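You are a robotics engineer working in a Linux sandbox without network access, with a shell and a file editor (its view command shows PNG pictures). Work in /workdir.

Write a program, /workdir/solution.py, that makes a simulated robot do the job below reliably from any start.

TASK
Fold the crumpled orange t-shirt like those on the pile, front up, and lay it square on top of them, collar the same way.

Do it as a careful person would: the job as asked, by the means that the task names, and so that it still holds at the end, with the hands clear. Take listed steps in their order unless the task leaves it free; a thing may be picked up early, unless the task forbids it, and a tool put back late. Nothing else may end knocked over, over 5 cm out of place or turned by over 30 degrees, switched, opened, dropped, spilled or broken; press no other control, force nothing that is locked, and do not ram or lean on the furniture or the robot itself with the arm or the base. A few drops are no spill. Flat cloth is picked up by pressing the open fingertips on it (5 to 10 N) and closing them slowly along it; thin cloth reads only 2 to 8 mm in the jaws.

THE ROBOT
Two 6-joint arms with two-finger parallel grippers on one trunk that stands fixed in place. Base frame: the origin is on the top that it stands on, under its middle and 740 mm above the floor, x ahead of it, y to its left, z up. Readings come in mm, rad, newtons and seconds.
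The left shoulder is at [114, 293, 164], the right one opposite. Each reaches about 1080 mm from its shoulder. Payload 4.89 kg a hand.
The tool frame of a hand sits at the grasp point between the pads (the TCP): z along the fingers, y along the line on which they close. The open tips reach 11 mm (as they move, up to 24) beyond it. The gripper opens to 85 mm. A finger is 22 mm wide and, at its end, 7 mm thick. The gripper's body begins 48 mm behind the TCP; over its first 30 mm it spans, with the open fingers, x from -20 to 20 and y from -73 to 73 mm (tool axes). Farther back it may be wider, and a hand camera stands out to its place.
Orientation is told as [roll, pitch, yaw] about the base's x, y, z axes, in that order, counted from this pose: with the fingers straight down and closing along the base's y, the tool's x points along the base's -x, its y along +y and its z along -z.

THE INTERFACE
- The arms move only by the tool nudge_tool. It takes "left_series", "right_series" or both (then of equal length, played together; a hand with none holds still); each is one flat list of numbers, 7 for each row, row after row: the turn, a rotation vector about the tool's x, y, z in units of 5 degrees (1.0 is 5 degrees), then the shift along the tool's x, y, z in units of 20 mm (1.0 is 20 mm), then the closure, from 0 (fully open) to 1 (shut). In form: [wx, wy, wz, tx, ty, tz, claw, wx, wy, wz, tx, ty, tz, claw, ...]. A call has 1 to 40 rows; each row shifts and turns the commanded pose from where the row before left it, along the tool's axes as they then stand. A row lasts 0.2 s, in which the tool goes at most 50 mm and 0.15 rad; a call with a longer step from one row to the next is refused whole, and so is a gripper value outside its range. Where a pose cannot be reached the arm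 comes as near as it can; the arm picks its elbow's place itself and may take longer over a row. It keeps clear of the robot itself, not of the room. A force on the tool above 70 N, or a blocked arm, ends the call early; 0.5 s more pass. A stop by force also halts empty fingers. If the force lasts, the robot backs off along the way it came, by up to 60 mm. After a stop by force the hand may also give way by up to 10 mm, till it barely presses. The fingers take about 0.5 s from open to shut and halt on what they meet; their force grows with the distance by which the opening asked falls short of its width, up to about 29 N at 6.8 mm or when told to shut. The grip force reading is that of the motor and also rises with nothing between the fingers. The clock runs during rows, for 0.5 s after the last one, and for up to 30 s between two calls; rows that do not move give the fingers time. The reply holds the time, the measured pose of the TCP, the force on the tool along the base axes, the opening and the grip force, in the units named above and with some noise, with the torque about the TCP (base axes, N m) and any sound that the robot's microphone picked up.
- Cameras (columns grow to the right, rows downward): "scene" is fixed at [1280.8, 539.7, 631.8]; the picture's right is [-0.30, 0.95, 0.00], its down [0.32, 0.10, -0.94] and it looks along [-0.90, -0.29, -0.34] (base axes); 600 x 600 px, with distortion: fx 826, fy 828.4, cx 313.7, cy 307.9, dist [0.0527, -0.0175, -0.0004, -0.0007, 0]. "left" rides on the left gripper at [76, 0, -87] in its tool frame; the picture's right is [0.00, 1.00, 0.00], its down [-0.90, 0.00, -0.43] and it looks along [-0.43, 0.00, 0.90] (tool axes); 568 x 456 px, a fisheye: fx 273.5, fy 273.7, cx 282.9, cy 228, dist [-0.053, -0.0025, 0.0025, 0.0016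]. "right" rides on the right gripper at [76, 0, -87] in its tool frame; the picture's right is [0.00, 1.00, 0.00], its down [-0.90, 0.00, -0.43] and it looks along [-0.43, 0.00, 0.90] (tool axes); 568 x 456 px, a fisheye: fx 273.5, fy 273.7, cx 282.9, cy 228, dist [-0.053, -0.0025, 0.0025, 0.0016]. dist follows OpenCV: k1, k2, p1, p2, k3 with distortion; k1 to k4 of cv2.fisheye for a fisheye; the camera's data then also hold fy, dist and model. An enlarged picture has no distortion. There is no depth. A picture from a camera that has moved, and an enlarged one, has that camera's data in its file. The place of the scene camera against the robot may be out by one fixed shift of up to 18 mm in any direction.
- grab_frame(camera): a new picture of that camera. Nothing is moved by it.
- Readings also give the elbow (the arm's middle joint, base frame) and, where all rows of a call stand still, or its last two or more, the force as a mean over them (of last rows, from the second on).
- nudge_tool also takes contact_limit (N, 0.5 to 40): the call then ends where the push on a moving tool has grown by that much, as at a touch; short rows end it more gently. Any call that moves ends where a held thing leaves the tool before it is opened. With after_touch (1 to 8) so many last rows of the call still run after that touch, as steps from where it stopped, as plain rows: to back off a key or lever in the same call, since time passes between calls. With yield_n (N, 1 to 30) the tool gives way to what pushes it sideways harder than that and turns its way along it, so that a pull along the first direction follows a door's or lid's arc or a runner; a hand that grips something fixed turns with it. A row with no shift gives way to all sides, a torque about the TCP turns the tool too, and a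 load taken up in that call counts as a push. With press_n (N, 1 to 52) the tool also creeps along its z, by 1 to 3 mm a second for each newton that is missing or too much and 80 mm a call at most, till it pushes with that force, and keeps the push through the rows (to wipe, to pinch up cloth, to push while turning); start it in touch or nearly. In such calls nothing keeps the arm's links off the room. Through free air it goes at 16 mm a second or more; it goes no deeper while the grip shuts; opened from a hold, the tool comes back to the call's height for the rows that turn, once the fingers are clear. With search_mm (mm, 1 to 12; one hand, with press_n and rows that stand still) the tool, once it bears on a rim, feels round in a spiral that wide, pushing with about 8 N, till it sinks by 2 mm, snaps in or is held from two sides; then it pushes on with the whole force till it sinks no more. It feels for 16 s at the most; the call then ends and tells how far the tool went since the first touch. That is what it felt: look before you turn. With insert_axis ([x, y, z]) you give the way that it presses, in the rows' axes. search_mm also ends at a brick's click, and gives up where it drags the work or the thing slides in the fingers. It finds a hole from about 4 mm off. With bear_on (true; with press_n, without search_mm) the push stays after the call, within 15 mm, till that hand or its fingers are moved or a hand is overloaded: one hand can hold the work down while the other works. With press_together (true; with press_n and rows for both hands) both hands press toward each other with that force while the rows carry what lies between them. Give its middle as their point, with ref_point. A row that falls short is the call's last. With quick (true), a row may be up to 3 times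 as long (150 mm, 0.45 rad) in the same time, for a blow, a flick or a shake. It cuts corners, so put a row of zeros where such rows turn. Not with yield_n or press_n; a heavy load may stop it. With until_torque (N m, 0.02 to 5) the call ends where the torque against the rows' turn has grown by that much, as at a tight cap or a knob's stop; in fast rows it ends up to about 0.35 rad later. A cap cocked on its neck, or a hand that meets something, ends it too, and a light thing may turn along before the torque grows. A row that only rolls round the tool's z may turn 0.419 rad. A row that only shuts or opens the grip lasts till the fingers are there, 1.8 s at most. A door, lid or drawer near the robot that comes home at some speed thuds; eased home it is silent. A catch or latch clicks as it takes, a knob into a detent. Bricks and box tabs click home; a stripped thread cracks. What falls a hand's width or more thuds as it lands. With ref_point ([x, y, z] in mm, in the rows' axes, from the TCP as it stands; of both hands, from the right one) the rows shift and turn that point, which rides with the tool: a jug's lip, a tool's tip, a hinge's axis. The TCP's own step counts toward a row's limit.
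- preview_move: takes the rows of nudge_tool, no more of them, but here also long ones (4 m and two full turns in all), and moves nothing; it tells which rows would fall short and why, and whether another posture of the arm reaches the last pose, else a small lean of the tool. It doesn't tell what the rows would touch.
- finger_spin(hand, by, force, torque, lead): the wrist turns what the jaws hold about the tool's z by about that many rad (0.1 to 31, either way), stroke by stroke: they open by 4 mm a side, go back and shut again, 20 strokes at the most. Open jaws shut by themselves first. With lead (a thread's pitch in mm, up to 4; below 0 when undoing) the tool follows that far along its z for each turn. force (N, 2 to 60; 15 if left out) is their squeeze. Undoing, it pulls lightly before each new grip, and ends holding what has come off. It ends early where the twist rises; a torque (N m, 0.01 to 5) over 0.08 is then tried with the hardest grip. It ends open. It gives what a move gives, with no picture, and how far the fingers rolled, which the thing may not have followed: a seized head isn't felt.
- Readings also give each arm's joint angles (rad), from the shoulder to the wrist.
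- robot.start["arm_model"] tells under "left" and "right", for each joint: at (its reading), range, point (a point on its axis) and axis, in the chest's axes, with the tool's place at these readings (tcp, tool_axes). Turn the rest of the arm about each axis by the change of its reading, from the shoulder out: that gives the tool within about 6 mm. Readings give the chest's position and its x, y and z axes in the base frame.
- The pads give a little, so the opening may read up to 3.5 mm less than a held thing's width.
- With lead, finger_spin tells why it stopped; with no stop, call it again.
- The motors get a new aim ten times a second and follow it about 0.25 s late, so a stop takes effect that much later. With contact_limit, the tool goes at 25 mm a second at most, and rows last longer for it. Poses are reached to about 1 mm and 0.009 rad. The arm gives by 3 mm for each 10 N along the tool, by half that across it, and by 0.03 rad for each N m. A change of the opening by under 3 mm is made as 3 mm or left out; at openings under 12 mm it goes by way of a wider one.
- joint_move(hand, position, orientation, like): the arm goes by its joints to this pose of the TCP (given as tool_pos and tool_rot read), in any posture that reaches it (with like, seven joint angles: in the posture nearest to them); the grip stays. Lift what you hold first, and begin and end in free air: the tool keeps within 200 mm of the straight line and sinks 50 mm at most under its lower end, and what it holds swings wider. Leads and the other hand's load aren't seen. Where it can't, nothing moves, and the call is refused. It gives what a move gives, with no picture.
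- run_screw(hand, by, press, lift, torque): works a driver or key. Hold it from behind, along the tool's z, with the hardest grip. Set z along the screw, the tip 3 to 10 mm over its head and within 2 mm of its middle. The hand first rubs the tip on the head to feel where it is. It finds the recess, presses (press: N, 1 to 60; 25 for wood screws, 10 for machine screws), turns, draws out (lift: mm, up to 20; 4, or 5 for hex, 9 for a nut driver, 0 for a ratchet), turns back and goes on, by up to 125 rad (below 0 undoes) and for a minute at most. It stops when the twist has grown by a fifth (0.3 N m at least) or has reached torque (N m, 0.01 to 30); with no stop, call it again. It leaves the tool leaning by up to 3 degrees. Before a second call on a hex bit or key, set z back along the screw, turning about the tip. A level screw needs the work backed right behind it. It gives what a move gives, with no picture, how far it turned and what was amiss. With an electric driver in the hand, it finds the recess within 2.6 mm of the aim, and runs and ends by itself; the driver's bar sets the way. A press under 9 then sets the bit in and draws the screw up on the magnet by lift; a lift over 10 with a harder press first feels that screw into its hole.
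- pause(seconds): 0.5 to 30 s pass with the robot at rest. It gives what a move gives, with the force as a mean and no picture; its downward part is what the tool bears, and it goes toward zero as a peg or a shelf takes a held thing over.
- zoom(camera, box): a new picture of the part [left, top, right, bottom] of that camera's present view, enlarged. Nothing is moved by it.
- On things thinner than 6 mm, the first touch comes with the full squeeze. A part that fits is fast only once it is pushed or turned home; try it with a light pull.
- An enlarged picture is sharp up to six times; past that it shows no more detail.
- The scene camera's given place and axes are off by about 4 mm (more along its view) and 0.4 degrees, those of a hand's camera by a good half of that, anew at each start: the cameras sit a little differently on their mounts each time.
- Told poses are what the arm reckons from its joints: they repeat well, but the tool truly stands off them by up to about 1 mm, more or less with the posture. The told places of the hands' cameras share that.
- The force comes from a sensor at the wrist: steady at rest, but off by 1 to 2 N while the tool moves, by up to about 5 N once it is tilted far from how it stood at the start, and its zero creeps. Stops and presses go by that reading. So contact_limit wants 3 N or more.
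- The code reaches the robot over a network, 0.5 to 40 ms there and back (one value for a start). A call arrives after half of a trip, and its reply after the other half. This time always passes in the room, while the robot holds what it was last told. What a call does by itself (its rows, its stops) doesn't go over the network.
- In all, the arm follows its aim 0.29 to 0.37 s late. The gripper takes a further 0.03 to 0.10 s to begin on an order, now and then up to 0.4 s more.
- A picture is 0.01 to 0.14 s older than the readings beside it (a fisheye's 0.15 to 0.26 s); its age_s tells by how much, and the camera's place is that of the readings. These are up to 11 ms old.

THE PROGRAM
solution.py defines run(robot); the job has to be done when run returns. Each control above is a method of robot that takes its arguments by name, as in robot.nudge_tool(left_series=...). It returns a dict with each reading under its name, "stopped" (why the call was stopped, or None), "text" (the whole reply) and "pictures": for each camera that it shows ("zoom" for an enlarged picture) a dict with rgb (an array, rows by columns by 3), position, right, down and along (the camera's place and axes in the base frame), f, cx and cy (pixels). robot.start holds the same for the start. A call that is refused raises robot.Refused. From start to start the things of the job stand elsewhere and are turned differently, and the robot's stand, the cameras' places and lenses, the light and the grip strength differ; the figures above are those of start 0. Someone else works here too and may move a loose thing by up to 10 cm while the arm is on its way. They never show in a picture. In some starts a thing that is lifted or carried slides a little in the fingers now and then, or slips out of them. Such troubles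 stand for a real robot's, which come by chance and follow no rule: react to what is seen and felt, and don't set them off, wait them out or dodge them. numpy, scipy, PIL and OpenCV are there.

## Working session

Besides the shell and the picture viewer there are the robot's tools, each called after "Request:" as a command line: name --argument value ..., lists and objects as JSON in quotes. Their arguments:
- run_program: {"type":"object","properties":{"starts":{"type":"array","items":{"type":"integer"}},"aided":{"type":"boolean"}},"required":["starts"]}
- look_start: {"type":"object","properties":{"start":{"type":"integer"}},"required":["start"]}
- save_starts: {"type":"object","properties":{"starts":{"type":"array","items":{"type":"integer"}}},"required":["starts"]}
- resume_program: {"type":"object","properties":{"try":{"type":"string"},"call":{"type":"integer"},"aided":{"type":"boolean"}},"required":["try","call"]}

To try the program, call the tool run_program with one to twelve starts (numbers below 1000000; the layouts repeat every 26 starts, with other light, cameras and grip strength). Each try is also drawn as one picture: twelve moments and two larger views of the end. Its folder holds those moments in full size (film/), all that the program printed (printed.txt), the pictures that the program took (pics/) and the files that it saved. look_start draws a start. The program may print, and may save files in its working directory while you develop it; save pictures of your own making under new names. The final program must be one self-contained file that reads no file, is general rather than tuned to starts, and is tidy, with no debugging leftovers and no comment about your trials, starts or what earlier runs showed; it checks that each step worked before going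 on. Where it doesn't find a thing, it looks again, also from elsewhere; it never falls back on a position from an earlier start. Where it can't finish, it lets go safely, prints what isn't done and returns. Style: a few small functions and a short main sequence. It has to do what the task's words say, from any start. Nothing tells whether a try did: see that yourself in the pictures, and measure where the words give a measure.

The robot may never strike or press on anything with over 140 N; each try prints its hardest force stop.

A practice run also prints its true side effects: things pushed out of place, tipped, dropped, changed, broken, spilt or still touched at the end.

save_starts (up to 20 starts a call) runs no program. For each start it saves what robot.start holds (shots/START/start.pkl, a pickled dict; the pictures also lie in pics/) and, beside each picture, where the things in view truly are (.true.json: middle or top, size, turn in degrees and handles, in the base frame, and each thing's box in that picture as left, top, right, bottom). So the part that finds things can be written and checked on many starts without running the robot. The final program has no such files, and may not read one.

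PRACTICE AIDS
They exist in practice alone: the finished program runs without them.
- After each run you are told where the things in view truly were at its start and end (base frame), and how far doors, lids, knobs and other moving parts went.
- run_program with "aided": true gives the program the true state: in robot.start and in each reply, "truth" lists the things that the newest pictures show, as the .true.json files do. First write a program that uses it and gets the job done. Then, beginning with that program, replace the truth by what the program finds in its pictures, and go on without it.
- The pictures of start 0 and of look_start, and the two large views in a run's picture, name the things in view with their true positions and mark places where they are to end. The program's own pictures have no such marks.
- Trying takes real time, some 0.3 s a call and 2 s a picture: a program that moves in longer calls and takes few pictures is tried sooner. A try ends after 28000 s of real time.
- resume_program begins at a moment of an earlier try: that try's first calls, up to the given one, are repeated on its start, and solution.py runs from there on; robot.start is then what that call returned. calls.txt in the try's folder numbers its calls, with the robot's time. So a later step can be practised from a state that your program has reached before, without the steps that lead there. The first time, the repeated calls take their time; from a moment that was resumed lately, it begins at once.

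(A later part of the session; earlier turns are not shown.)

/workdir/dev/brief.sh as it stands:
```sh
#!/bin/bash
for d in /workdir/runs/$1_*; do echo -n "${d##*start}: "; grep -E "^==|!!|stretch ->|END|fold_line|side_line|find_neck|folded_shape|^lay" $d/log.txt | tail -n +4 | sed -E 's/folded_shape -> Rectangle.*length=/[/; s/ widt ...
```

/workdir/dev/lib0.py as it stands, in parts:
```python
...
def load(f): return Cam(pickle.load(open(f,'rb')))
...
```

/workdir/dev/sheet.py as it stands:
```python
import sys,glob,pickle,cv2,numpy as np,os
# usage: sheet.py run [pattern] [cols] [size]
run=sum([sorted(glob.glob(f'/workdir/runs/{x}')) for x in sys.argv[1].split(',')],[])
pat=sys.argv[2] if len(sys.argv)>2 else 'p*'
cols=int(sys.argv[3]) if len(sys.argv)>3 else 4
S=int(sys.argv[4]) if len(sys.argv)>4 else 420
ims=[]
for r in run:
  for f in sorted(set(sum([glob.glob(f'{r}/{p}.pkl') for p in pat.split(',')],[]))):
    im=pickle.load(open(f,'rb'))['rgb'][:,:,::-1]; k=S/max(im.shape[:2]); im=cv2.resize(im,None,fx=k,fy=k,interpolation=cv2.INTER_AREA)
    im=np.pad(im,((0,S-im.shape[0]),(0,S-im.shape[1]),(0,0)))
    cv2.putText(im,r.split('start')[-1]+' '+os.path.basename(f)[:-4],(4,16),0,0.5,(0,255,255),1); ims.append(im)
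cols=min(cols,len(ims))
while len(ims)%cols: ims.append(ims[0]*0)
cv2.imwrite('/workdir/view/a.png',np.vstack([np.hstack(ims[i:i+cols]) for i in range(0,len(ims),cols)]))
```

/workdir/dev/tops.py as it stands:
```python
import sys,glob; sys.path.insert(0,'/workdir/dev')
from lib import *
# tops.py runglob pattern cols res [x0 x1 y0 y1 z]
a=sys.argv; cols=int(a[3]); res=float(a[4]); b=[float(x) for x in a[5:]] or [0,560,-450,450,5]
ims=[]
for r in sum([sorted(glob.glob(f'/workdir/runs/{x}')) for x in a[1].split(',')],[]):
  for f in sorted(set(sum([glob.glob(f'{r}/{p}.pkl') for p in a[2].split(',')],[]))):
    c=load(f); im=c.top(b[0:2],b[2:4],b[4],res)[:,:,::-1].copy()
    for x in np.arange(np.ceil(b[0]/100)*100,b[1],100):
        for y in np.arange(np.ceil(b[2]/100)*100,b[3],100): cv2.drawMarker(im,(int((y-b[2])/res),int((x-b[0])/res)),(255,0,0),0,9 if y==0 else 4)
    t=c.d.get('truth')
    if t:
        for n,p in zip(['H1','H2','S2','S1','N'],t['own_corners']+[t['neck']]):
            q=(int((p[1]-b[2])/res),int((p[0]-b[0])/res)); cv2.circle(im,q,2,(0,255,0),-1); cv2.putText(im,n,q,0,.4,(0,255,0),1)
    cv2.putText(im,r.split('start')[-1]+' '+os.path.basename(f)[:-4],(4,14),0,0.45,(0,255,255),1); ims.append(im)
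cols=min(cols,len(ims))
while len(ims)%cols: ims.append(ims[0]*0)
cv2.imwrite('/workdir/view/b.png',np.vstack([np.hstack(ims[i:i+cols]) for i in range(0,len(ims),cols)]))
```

Request:
run_program --starts '[17,27,8,1,1008,7,9,1013,12,1014,26,1006]' --aided true

```text
start 17: the program ran to its end; ended at 159 s after 100 calls; force stops 0; side effects: none; picture: runs/022_start17/film.png
truly, at the start (base frame, mm): orange t-shirt middle [225.0, 95.0, 41.0], its own corners (two of the hem, then the upper outer ends) [[259.0, 79.0, 2.0], [341.0, 126.0, 2.0], [219.0, 154.0, 1.0], [296.0, -36.0, 1.0]], the middle of its top edge [217.0, 102.0, 3.0], 14% lying open
truly, at the end (base frame, mm): orange t-shirt middle [273.0, 677.0, 56.0], its own corners (two of the hem, then the upper outer ends) [[191.0, 563.0, 41.0], [184.0, 718.0, 41.0], [222.0, 631.0, 47.0], [249.0, 708.0, 50.0]], the middle of its top edge [135.0, 658.0, 41.0], 25% lying open; folded orange t-shirt middle [261.0, 674.0, 29.0], turned 91.0 degrees; folded orange t-shirt middle [244.0, 669.0, 9.0], turned 89.0 degrees
truly, parts that move: lunch box lid turns from 0 (shut) to 105 (open) degrees: -0 at the start, -0 to -0 on the way, -0 at the end

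start 27: the program ran to its end; ended at 156 s after 97 calls; force stops 0; side effects: none; picture: runs/022_start27/film.png
truly, at the start (base frame, mm): orange t-shirt middle [245.0, 21.0, 41.0], its own corners (two of the hem, then the upper outer ends) [[281.0, 12.0, 2.0], [353.0, 74.0, 2.0], [227.0, 77.0, 1.0], [342.0, -94.0, 1.0]], the middle of its top edge [236.0, 26.0, 3.0], 14% lying open
truly, at the end (base frame, mm): orange t-shirt middle [275.0, 729.0, 55.0], its own corners (two of the hem, then the upper outer ends) [[181.0, 665.0, 46.0], [168.0, 752.0, 47.0], [232.0, 679.0, 63.0], [234.0, 766.0, 53.0]], the middle of its top edge [202.0, 729.0, 41.0], 24% lying open; folded orange t-shirt middle [261.0, 724.0, 29.0], turned 91.0 degrees; folded orange t-shirt middle [244.0, 719.0, 9.0], turned 89.0 degrees; tape dispenser middle [-195.0, 960.0, 36.0], turned 70.0 degrees
truly, parts that move: lunch box lid turns from 0 (shut) to 105 (open) degrees: -0 at the start, -0 to -0 on the way, -0 at the end
Starting again: a move was stopped: stopped in row 4 (left hand): the held thing left the tool; the commanded pose is now the measured one

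start 8: the program ran to its end; ended at 156 s after 100 calls; force stops 0; side effects: none; picture: runs/022_start8/film.png
truly, at the start (base frame, mm): orange t-shirt middle [185.0, 113.0, 41.0], its own corners (two of the hem, then the upper outer ends) [[220.0, 103.0, 2.0], [295.0, 160.0, 2.0], [170.0, 171.0, 1.0], [274.0, -7.0, 1.0]], the middle of its top edge [176.0, 119.0, 3.0], 14% lying open; folded orange t-shirt middle [211.0, 724.0, 29.0], turned 91.0 degrees
truly, at the end (base frame, mm): orange t-shirt middle [228.0, 734.0, 53.0], its own corners (two of the hem, then the upper outer ends) [[141.0, 609.0, 58.0], [100.0, 773.0, 47.0], [191.0, 698.0, 44.0], [182.0, 755.0, 50.0]], the middle of its top edge [130.0, 740.0, 41.0], 27% lying open; folded orange t-shirt middle [211.0, 724.0, 29.0], turned 91.0 degrees; folded orange t-shirt middle [194.0, 719.0, 9.0], turned 89.0 degrees
truly, parts that move: lunch box lid turns from 0 (shut) to 105 (open) degrees: -0 at the start, -0 to -0 on the way, -0 at the end

start 1: the program ran to its end; ended at 161 s after 97 calls; force stops 0; side effects: none; picture: runs/022_start1/film.png
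truly, at the start (base frame, mm): orange t-shirt middle [245.0, 20.0, 41.0], its own corners (two of the hem, then the upper outer ends) [[281.0, 12.0, 2.0], [353.0, 74.0, 2.0], [227.0, 77.0, 1.0], [342.0, -94.0, 1.0]], the middle of its top edge [236.0, 26.0, 3.0], 14% lying open
truly, at the end (base frame, mm): orange t-shirt middle [260.0, 733.0, 54.0], its own corners (two of the hem, then the upper outer ends) [[159.0, 652.0, 51.0], [138.0, 766.0, 61.0], [222.0, 679.0, 50.0], [234.0, 759.0, 51.0]], the middle of its top edge [154.0, 698.0, 41.0], 25% lying open; folded orange t-shirt middle [261.0, 724.0, 29.0], turned 91.0 degrees; folded orange t-shirt middle [244.0, 719.0, 9.0], turned 89.0 degrees; tape dispenser middle [-195.0, 960.0, 36.0], turned 70.0 degrees
truly, parts that move: lunch box lid turns from 0 (shut) to 105 (open) degrees: -0 at the start, -0 to -0 on the way, -0 at the end
Starting again: a move was stopped: stopped in row 4 (left hand): the held thing left the tool; the commanded pose is now the measured one

start 1008: the program ran to its end; ended at 155 s after 99 calls; force stops 0; side effects: none; picture: runs/022_start1008/film.png
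truly, at the start (base frame, mm): orange t-shirt middle [269.0, 92.0, 41.0], its own corners (two of the hem, then the upper outer ends) [[306.0, 89.0, 2.0], [368.0, 160.0, 2.0], [243.0, 146.0, 1.0], [380.0, -7.0, 1.0]], the middle of its top edge [259.0, 96.0, 3.0], 14% lying open
truly, at the end (base frame, mm): orange t-shirt middle [274.0, 682.0, 53.0], its own corners (two of the hem, then the upper outer ends) [[172.0, 591.0, 41.0], [137.0, 709.0, 49.0], [248.0, 640.0, 45.0], [255.0, 695.0, 50.0]], the middle of its top edge [158.0, 685.0, 41.0], 27% lying open; folded orange t-shirt middle [262.0, 674.0, 29.0], turned 91.0 degrees; folded orange t-shirt middle [244.0, 669.0, 9.0], turned 89.0 degrees
truly, parts that move: lunch box lid turns from 0 (shut) to 105 (open) degrees: -0 at the start, -0 to -0 on the way, -0 at the end

start 7: the program ran to its end; ended at 163 s after 97 calls; force stops 0; side effects: none; picture: runs/022_start7/film.png
truly, at the start (base frame, mm): orange t-shirt middle [218.0, 92.0, 41.0], its own corners (two of the hem, then the upper outer ends) [[248.0, 70.0, 2.0], [338.0, 98.0, 2.0], [224.0, 151.0, 1.0], [260.0, -51.0, 1.0]], the middle of its top edge [211.0, 101.0, 3.0], 14% lying open
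truly, at the end (base frame, mm): orange t-shirt middle [242.0, 685.0, 55.0], its own corners (two of the hem, then the upper outer ends) [[179.0, 607.0, 41.0], [123.0, 702.0, 59.0], [208.0, 634.0, 54.0], [219.0, 681.0, 49.0]], the middle of its top edge [149.0, 647.0, 41.0], 25% lying open; folded orange t-shirt middle [261.0, 674.0, 29.0], turned 91.0 degrees; folded orange t-shirt middle [244.0, 669.0, 9.0], turned 89.0 degrees; tape dispenser middle [-195.0, 910.0, 36.0], turned 70.0 degrees
truly, parts that move: lunch box lid turns from 0 (shut) to 105 (open) degrees: -0 at the start, -0 to -0 on the way, -0 at the end
Starting again: a move was stopped: stopped in row 4 (left hand): the held thing left the tool; the commanded pose is now the measured one

start 9: the program ran to its end; ended at 157 s after 99 calls; force stops 0; side effects: none; picture: runs/022_start9/film.png
truly, at the start (base frame, mm): orange t-shirt middle [267.0, 93.0, 41.0], its own corners (two of the hem, then the upper outer ends) [[299.0, 74.0, 2.0], [386.0, 113.0, 2.0], [267.0, 153.0, 1.0], [326.0, -44.0, 1.0]], the middle of its top edge [260.0, 101.0, 3.0], 14% lying open
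truly, at the end (base frame, mm): orange t-shirt middle [287.0, 678.0, 53.0], its own corners (two of the hem, then the upper outer ends) [[187.0, 588.0, 48.0], [184.0, 732.0, 41.0], [260.0, 652.0, 48.0], [229.0, 720.0, 69.0]], the middle of its top edge [160.0, 679.0, 41.0], 26% lying open; folded orange t-shirt middle [262.0, 674.0, 29.0], turned 91.0 degrees; folded orange t-shirt middle [244.0, 669.0, 9.0], turned 89.0 degrees
truly, parts that move: lunch box lid turns from 0 (shut) to 105 (open) degrees: -0 at the start, -0 to -0 on the way, -0 at the end

start 1013: the program ran to its end; ended at 157 s after 103 calls; force stops 0; side effects: none; picture: runs/022_start1013/film.png
truly, at the start (base frame, mm): orange t-shirt middle [242.0, 87.0, 41.0], its own corners (two of the hem, then the upper outer ends) [[273.0, 66.0, 2.0], [361.0, 101.0, 2.0], [244.0, 146.0, 1.0], [294.0, -53.0, 1.0]], the middle of its top edge [235.0, 95.0, 3.0], 14% lying open
truly, at the end (base frame, mm): orange t-shirt middle [278.0, 696.0, 50.0], its own corners (two of the hem, then the upper outer ends) [[163.0, 629.0, 44.0], [435.0, 529.0, -30.0], [273.0, 722.0, 41.0], [233.0, 722.0, 41.0]], the middle of its top edge [174.0, 747.0, 41.0], 27% lying open; folded orange t-shirt middle [211.0, 724.0, 29.0], turned 91.0 degrees; folded orange t-shirt middle [194.0, 719.0, 9.0], turned 89.0 degrees
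truly, parts that move: lunch box lid turns from 0 (shut) to 105 (open) degrees: -0 at the start, -0 to -0 on the way, -0 at the end

start 12: the program ran to its end; ended at 96 s after 54 calls; force stops 0; side effects: ww tee is still touched; picture: runs/022_start12/film.png
truly, at the start (base frame, mm): orange t-shirt middle [208.0, 132.0, 41.0], its own corners (two of the hem, then the upper outer ends) [[243.0, 122.0, 2.0], [318.0, 180.0, 2.0], [192.0, 190.0, 1.0], [298.0, 13.0, 1.0]], the middle of its top edge [199.0, 138.0, 3.0], 14% lying open
truly, at the end (base frame, mm): orange t-shirt middle [350.0, -129.0, 100.0], its own corners (two of the hem, then the upper outer ends) [[251.0, -61.0, 6.0], [332.0, 251.0, 3.0], [201.0, -76.0, 1.0], [366.0, -335.0, 359.0]], the middle of its top edge [343.0, -330.0, 107.0], 29% lying open
Starting again: the shoulders do not lie open
Starting again: the shoulders do not lie open

start 1014: the program ran to its end; ended at 153 s after 91 calls; force stops 0; side effects: none; picture: runs/022_start1014/film.png
truly, at the start (base frame, mm): orange t-shirt middle [235.0, 122.0, 41.0], its own corners (two of the hem, then the upper outer ends) [[269.0, 109.0, 2.0], [349.0, 159.0, 2.0], [225.0, 181.0, 1.0], [313.0, -5.0, 1.0]], the middle of its top edge [226.0, 129.0, 3.0], 14% lying open
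truly, at the end (base frame, mm): orange t-shirt middle [211.0, 712.0, 55.0], its own corners (two of the hem, then the upper outer ends) [[82.0, 621.0, 54.0], [116.0, 766.0, 52.0], [143.0, 687.0, 45.0], [172.0, 722.0, 48.0]], the middle of its top edge [95.0, 724.0, 41.0], 24% lying open; folded orange t-shirt middle [211.0, 724.0, 29.0], turned 91.0 degrees; folded orange t-shirt middle [194.0, 719.0, 9.0], turned 89.0 degrees
truly, parts that move: lunch box lid turns from 0 (shut) to 105 (open) degrees: -0 at the start, -0 to -0 on the way, -0 at the end
Starting again: a move was stopped: stopped in row 3 (left hand): the held thing left the tool; the commanded pose is now the measured one

start 26: the program ran to its end; ended at 156 s after 100 calls; force stops 0; side effects: none; picture: runs/022_start26/film.png
truly, at the start (base frame, mm): orange t-shirt middle [235.0, 122.0, 41.0], its own corners (two of the hem, then the upper outer ends) [[269.0, 109.0, 2.0], [349.0, 159.0, 2.0], [225.0, 181.0, 1.0], [313.0, -5.0, 1.0]], the middle of its top edge [226.0, 129.0, 3.0], 14% lying open
truly, at the end (base frame, mm): orange t-shirt middle [261.0, 728.0, 53.0], its own corners (two of the hem, then the upper outer ends) [[161.0, 649.0, 45.0], [159.0, 770.0, 43.0], [248.0, 673.0, 44.0], [234.0, 753.0, 54.0]], the middle of its top edge [170.0, 751.0, 41.0], 23% lying open; folded orange t-shirt middle [212.0, 724.0, 29.0], turned 91.0 degrees; folded orange t-shirt middle [194.0, 719.0, 9.0], turned 89.0 degrees
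truly, parts that move: lunch box lid turns from 0 (shut) to 105 (open) degrees: -0 at the start, -0 to -0 on the way, -0 at the end

start 1006: the program ran to its end; ended at 85 s after 49 calls; force stops 0; side effects: ww tee is still touched; picture: runs/022_start1006/film.png
truly, at the start (base frame, mm): orange t-shirt middle [210.0, 135.0, 41.0], its own corners (two of the hem, then the upper outer ends) [[241.0, 114.0, 2.0], [330.0, 145.0, 2.0], [214.0, 194.0, 1.0], [258.0, -7.0, 1.0]], the middle of its top edge [204.0, 143.0, 3.0], 14% lying open; folded orange t-shirt middle [211.0, 724.0, 29.0], turned 91.0 degrees; folded orange t-shirt middle [194.0, 719.0, 9.0], turned 89.0 degrees
truly, at the end (base frame, mm): orange t-shirt middle [360.0, -170.0, 107.0], its own corners (two of the hem, then the upper outer ends) [[354.0, -143.0, 2.0], [402.0, 163.0, 7.0], [193.0, -52.0, 1.0], [374.0, -335.0, 399.0]], the middle of its top edge [310.0, -350.0, 88.0], 26% lying open
Starting again: the shoulders do not lie open
Starting again: the shoulders do not lie open
```

```bash
cd /workdir; bash dev/brief.sh 022 1100; sed -n '/== take_packet/,$p' runs/022_start17/log.txt | cut -c1-200
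```

```text
1: spread_di; 805.0;lay_yoke;take_shou; (([224., -84.]), (-152), (3.3)); 642.0;lay_open;take_side; fold_line; 649.1;fold_side;take_cros; [673.4,278.8);fold_half; [353.5,281.1);inspect;take_pack; [353.3,283.8);lay_on_pi;inspect;tug;tug; !! a move was stopped: stopped in row 4 (left hand): the held thing l;END 161.4;

1006: spread_di; 812.6;lay_yoke;take_shou; (([294., 50.]), (-162), (7.9)); !! the shoulders do not lie open;spread_di; 826.1;lay_yoke;take_shou; (([394., 144.]), (144), (2.4)); !! the shoulders do not lie open;END 85.4;

1008: spread_di; 791.5;lay_yoke;take_shou; (([222., -62.]), (-150), (1.5)); 614.5;lay_open;take_side; fold_line; 637.6;fold_side;take_cros; [672.0,282.0);fold_half; [354.4,283.1);inspect;take_pack; [359.8,298.1);lay_on_pi;inspect;wipe;wipe;inspect;END 154.5;

1013: spread_di; 812.2;lay_yoke;take_shou; (([228., -60.]), (-152), (1.3)); 627.1;lay_open;take_side; fold_line; 638.5;fold_side;take_cros; [671.2,277.9);fold_half; [351.1,282.7);inspect;take_pack; [335.4,298.1);lay_on_pi;inspect;tug;tug;inspect;END 157.2;

1014: spread_di; 785.5;lay_yoke;take_shou; (([224., -62.]), (-148), (1.6)); 623.2;lay_open;take_side; fold_line; 650.9;fold_side;take_cros; [675.9,285.9);fold_half; [357.5,283.7);inspect;take_pack; [359.6,312.0);lay_on_pi;inspect;tug; !! a move was stopped: stopped in row 3 (left hand): the held thing l;END 153.0;

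12: spread_di; 805.9;lay_yoke;take_shou; (([252., -50.]), (-140), (2.7)); (([340., 72.]), (-146), (5.6)); !! the shoulders do not lie open;spread_di; 811.1;lay_yoke;take_shou; (([324., 240.]), (168), (2.8)); !! the shoulders do not lie open;END 95.6;

17: spread_di; 800.7;lay_yoke;take_shou; (([238., -68.]), (-150), (4.6)); 642.7;lay_open;take_side; fold_line; 653.6;fold_side;take_cros; [678.3,282.4);fold_half; [355.7,280.4);inspect;take_pack; [356.0,304.0);lay_on_pi;inspect;wipe;wipe;inspect;END 158.2;

26: spread_di; 799.3;lay_yoke;take_shou; (([228., -50.]), (-146), (2.3)); 644.0;lay_open;take_side; fold_line; 648.3;fold_side;take_cros; [683.3,276.5);fold_half; [359.5,282.3);inspect;take_pack; [347.6,290.2);lay_on_pi;inspect;wipe;wipe;inspect;END 155.3;

27: spread_di; 816.1;lay_yoke;take_shou; (([240., -80.]), (-144), (4.0)); 645.8;lay_open;take_side; fold_line; 648.4;fold_side;take_cros; [680.5,274.4);fold_half; [356.9,282.1);inspect;take_pack; [348.1,286.4);lay_on_pi;inspect;tug;tug; !! a move was stopped: stopped in row 4 (left hand): the held thing l;END 156.3;

7: spread_di; 795.8;lay_yoke;take_shou; (([220., -86.]), (-148), (3.4)); 640.2;lay_open;take_side; fold_line; 646.6;fold_side;take_cros; [677.1,274.3);fold_half; [351.7,280.2);inspect;take_pack; [352.0,290.0);lay_on_pi;inspect;tug;tug; !! a move was stopped: stopped in row 4 (left hand): the held thing l;END 162.7;

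8: spread_di; 798.4;lay_yoke;take_shou; (([248., -64.]), (-144), (1.6)); 634.5;lay_open;take_side; fold_line; 650.3;fold_side;take_cros; [669.2,281.4);fold_half; [353.8,282.0);inspect;take_pack; [357.3,303.9);lay_on_pi;inspect;wipe;wipe;inspect;END 155.8;

9: spread_di; 802.8;lay_yoke;take_shou; (([240., -52.]), (-152), (3.3)); 624.8;lay_open;take_side; fold_line; 642.6;fold_side;take_cros; [663.9,276.4);fold_half; [350.9,278.2);inspect;take_pack; [348.6,289.7);lay_on_pi;inspect;wipe;wipe;inspect;END 157.2;

== take_packet
  #64 mv9 t=117.1 r=1862 L[378 190 429] F[-0.2  0.3  0.1] w85.3 R[ 380 -190  430] F[0.8 0.4 0.2] w85.3 
  #65 p21 left [[384, -111, 2], [232, -129, 1], [311, -110, 10], [219, -98, 20], [283, -218, 2]] 47.0
  #66 p22 right
  folded_shape -> Rectangle(centre=([274., -48.]), collar=([-0., -1.]), length=356.0, width=304.0)
  fill 0.872043169722058
  #67 mv11 t=121.2 r=1903 L[ 156 -133   24] F[0.3 0.4 4.5] w75.5 R[ 388 -132   25] F[0.6 1.3 5.9] w75.1 
  #68 mv6 t=123.2 r=1965 L[ 157 -133   34] F[-0.4  2.6 12.9] w13.9 R[ 388 -132   36] F[-0.9  1.7 17.5] w15.3 
  #69 mv1 t=124.7 r=2023 L[ 157 -134   33] F[ 0.1  3.4 18. ] w12.2 R[ 387 -133   36] F[ 1.6  4.2 26.2] w13.3 
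  take_packet -> Rectangle(centre=([274., -48.]), collar=([-0., -1.]), length=356.0, width=304.0)
== lay_on_pile
  #70 mv9 t=127.5 r=2110 L[160  -2 302] F[-0.3 -0.2 -1.4] w11.2 R[387  -2 298] F[-0.3  0.4 -1. ] w10.5 
  #71 p23 zoom [[384, -8, 250], [225, -23, 258], [312, 2, 250], [220, 20, 248], [280, -31, 215]] 308.0
  #72 mv23 t=132.9 r=2245 L[463 787 316] F[-0.4 -3.8 -0.4] w10.9 R[470 539 296] F[ 3.3 -0.4  2.2] w9.5 
  #73 p24 zoom [[455, 582, 276], [450, 717, 270], [466, 630, 275], [486, 709, 245], [418, 654, 251]] 322.0
  #74 mv11 t=135.9 r=2337 L[292 786 150] F[-1.  -2.4  0.4] w10.9 R[302 545 137] F[2.8 2.5 1.4] w9.2 
  #75 p25 zoom [[261, 567, 117], [259, 716, 115], [282, 630, 108], [302, 702, 83], [227, 651, 103]] 164.0
  #76 mv4 t=137.4 r=2390 L[236 786  93] F[-0.5 -3.1  0.9] w10.5 R[240 544  85] F[3.8 1.9 3.1] w9.2 
  #77 p26 zoom [[199, 567, 64], [198, 717, 63], [228, 629, 61], [254, 703, 49], [165, 651, 53]] 111.0
  #78 mv7 t=139.6 r=2433 L[274 788 180] F[-1.4  0.6  0.4] w40.5 R[284 508 144] F[ 2.8 -1.1  2.8] w39.4 
  lay_on_pile -> [222.2 672.5]
  #79 mv4 t=141.1 r=2435 R[521 330 249] F[ 2.4 -1.7  2.4] w85.3 
== inspect
  #80 mv7 t=143.2 r=2437 L[452 673 400] F[-0.5 -0.2  0.5] w85.3 
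  #81 p27 left [[193, 564, 48], [191, 719, 45], [227, 630, 50], [255, 705, 49], [162, 657, 41]] 109.0
  #82 p28 zoom [[193, 564, 48], [191, 719, 45], [227, 630, 50], [255, 705, 49], [162, 657, 41]] 109.0
  #83 p29 right
  #84 p30 zoom [[193, 564, 48], [191, 719, 45], [227, 630, 50], [255, 705, 49], [162, 657, 41]] 109.0
  #85 p31 zoom [[193, 564, 48], [191, 719, 45], [227, 630, 50], [255, 705, 49], [162, 657, 41]] 109.0
== wipe
  #86 mv9 t=146.0 r=2464 L[191 588  76] F[-1.9  0.   2.8] w0.0 
  #87 mv1 t=147.0 r=2484 L[193 588  73] F[-3.4 -0.5  7.9] w0.0 
  #88 mv6 t=148.8 r=2525 L[129 587  70] F[ 0.3 -0.1  1.4] w0.0 
  #89 p32 zoom [[191, 563, 40], [188, 717, 41], [223, 630, 47], [253, 707, 49], [135, 657, 41]] 102.0
  #90 mv4 t=150.4 r=2552 L[128 587 174] F[-2.5 -0.8  0.1] w0.0 
== wipe
  #91 mv7 t=152.5 r=2571 L[191 772  75] F[-1.1  0.3  6.7] w0.0 
  #92 mv6 t=154.4 r=2626 L[126 771  70] F[0.7 0.3 0.2] w0.0 
  #93 p33 zoom [[191, 563, 41], [184, 717, 41], [222, 631, 47], [249, 709, 50], [135, 659, 41]] 93.0
  #94 mv4 t=155.9 r=2660 L[127 771 173] F[-0.1  0.1 -0.2] w0.0 
== inspect
  #95 mv8 t=158.2 r=2663 L[453 674 399] F[-1.3  0.2 -0.1] w84.7 
  #96 p34 left [[191, 563, 41], [184, 718, 41], [222, 631, 47], [249, 708, 50], [135, 658, 41]] 92.0
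  #97 p35 zoom [[191, 563, 41], [184, 718, 41], [222, 631, 47], [249, 708, 50], [135, 658, 41]] 92.0
  #98 p36 right
  #99 p37 zoom [[191, 563, 41], [184, 718, 41], [222, 631, 47], [249, 708, 50], [135, 658, 41]] 92.0
  #100 p38 zoom [[191, 563, 41], [184, 718, 41], [222, 631, 47], [249, 708, 50], [135, 658, 41]] 92.0
END 158.2
```

```bash
cd /workdir && python dev/sheet.py '022_start17,022_start8' 'p*zoom*' 5 400
```

```text
(no output)
```

View /workdir/view/a.png

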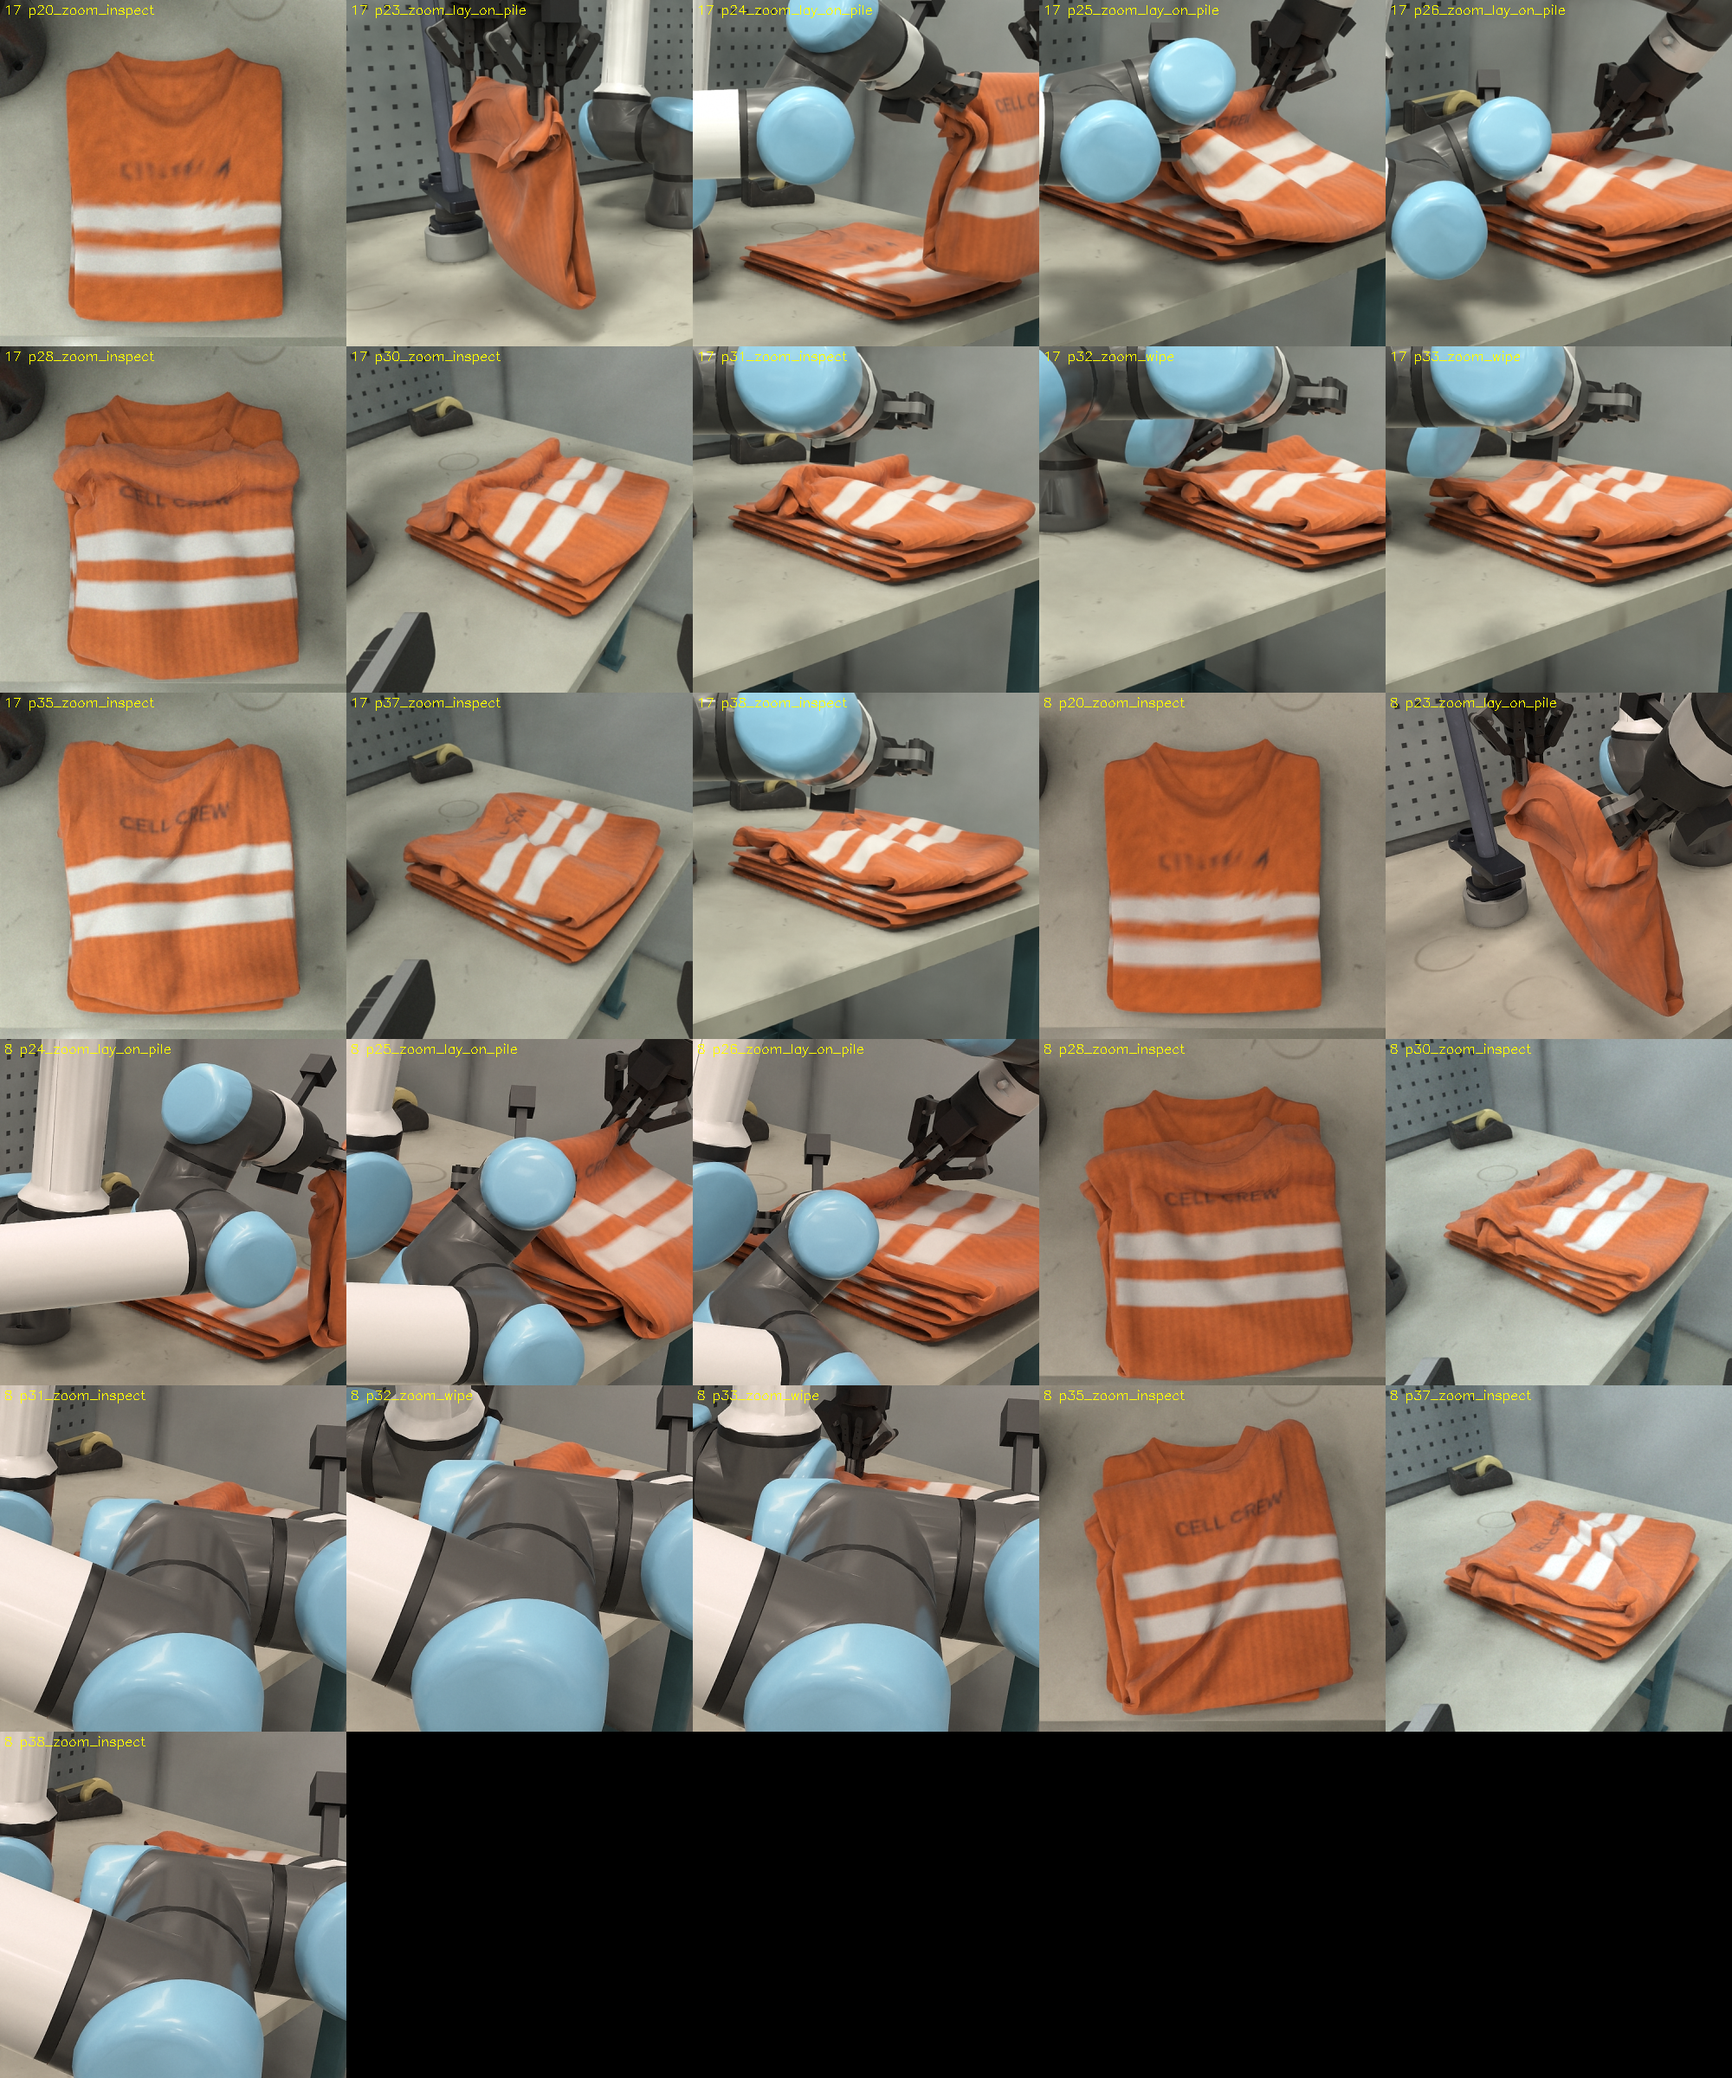

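```bash
cd /workdir && cat > dev/fin.py <<'E'
import sys,glob,pickle,cv2,numpy as np,os
# fin.py runglobs stage-pattern picks cols size : the picks-th pictures matching the pattern, per run
a=sys.argv; S=int(a[5]); ims=[]
for r in sum([sorted(glob.glob(f'/workdir/runs/{x}')) for x in a[1].split(',')],[]):
  fs=sorted(set(sum([glob.glob(f'{r}/{p}.pkl') for p in a[2].split(',')],[])),key=lambda f:int(os.path.basename(f)[1:].split('_')[0]))
  if not fs: continue
  for i in map(int,a[3].split(',')):
    if not -len(fs)<=i<len(fs): ims.append(np.zeros((S,S,3),np.uint8)); continue
    f=fs[i]; im=pickle.load(open(f,'rb'))['rgb'][:,:,::-1]; k=S/max(im.shape[:2]); im=cv2.resize(im,None,fx=k,fy=k,interpolation=cv2.INTER_AREA)
    im=np.pad(im,((0,S-im.shape[0]),(0,S-im.shape[1]),(0,0)))
    cv2.putText(im,r.split('start')[-1]+' '+os.path.basename(f)[:-4],(4,16),0,0.5,(0,255,255),1); ims.append(im)
cols=min(int(a[4]),len(ims))
while len(ims)%cols: ims.append(ims[0]*0)
cv2.imwrite('/workdir/view/a.png',np.vstack([np.hstack(ims[i:i+cols]) for i in range(0,len(ims),cols)]))
E
python dev/fin.py '022_start1,022_start100*,022_start101*,022_start2*,022_start7,022_start9' 'p*zoom_inspect' 1,2,4 6 330; python dev/tops.py '022_*' 'p*left_take_packet' 5 1.15 50 500 -290 170 15; grep variant runs/022_*/log.txt | cut -c1-170
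```

```text
runs/022_start1/log.txt:variant {'rear': 130, 'w': 75, 'tilt': 45, 'unpinch': True, 'beyond': 25, 'fix': 'tug', 'tw': 34}
runs/022_start1006/log.txt:variant {'rear': 135, 'w': 85, 'tilt': 45, 'unpinch': True, 'beyond': 25, 'fix': 'tug', 'tw': 34}
runs/022_start1008/log.txt:variant {'rear': 130, 'w': 60, 'tilt': 0, 'unpinch': True, 'beyond': 25, 'fix': 'wipe', 'tw': 34}
runs/022_start1013/log.txt:variant {'rear': 130, 'w': 60, 'tilt': 45, 'unpinch': True, 'beyond': 25, 'fix': 'tug', 'tw': 34}
runs/022_start1014/log.txt:variant {'rear': 130, 'w': 75, 'tilt': 0, 'unpinch': True, 'beyond': 25, 'fix': 'tug', 'tw': 34}
runs/022_start12/log.txt:variant {'rear': 135, 'w': 85, 'tilt': 0, 'unpinch': True, 'beyond': 25, 'fix': 'wipe', 'tw': 34}
runs/022_start17/log.txt:variant {'rear': 130, 'w': 75, 'tilt': 0, 'unpinch': True, 'beyond': 25, 'fix': 'wipe', 'tw': 34}
runs/022_start26/log.txt:variant {'rear': 130, 'w': 60, 'tilt': 45, 'unpinch': True, 'beyond': 25, 'fix': 'wipe', 'tw': 34}
runs/022_start27/log.txt:variant {'rear': 130, 'w': 60, 'tilt': 0, 'unpinch': True, 'beyond': 25, 'fix': 'tug', 'tw': 34}
runs/022_start7/log.txt:variant {'rear': 135, 'w': 85, 'tilt': 0, 'unpinch': True, 'beyond': 25, 'fix': 'tug', 'tw': 34}
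runs/022_start8/log.txt:variant {'rear': 135, 'w': 85, 'tilt': 45, 'unpinch': True, 'beyond': 25, 'fix': 'wipe', 'tw': 34}
runs/022_start9/log.txt:variant {'rear': 130, 'w': 75, 'tilt': 45, 'unpinch': True, 'beyond': 25, 'fix': 'wipe', 'tw': 34}
```

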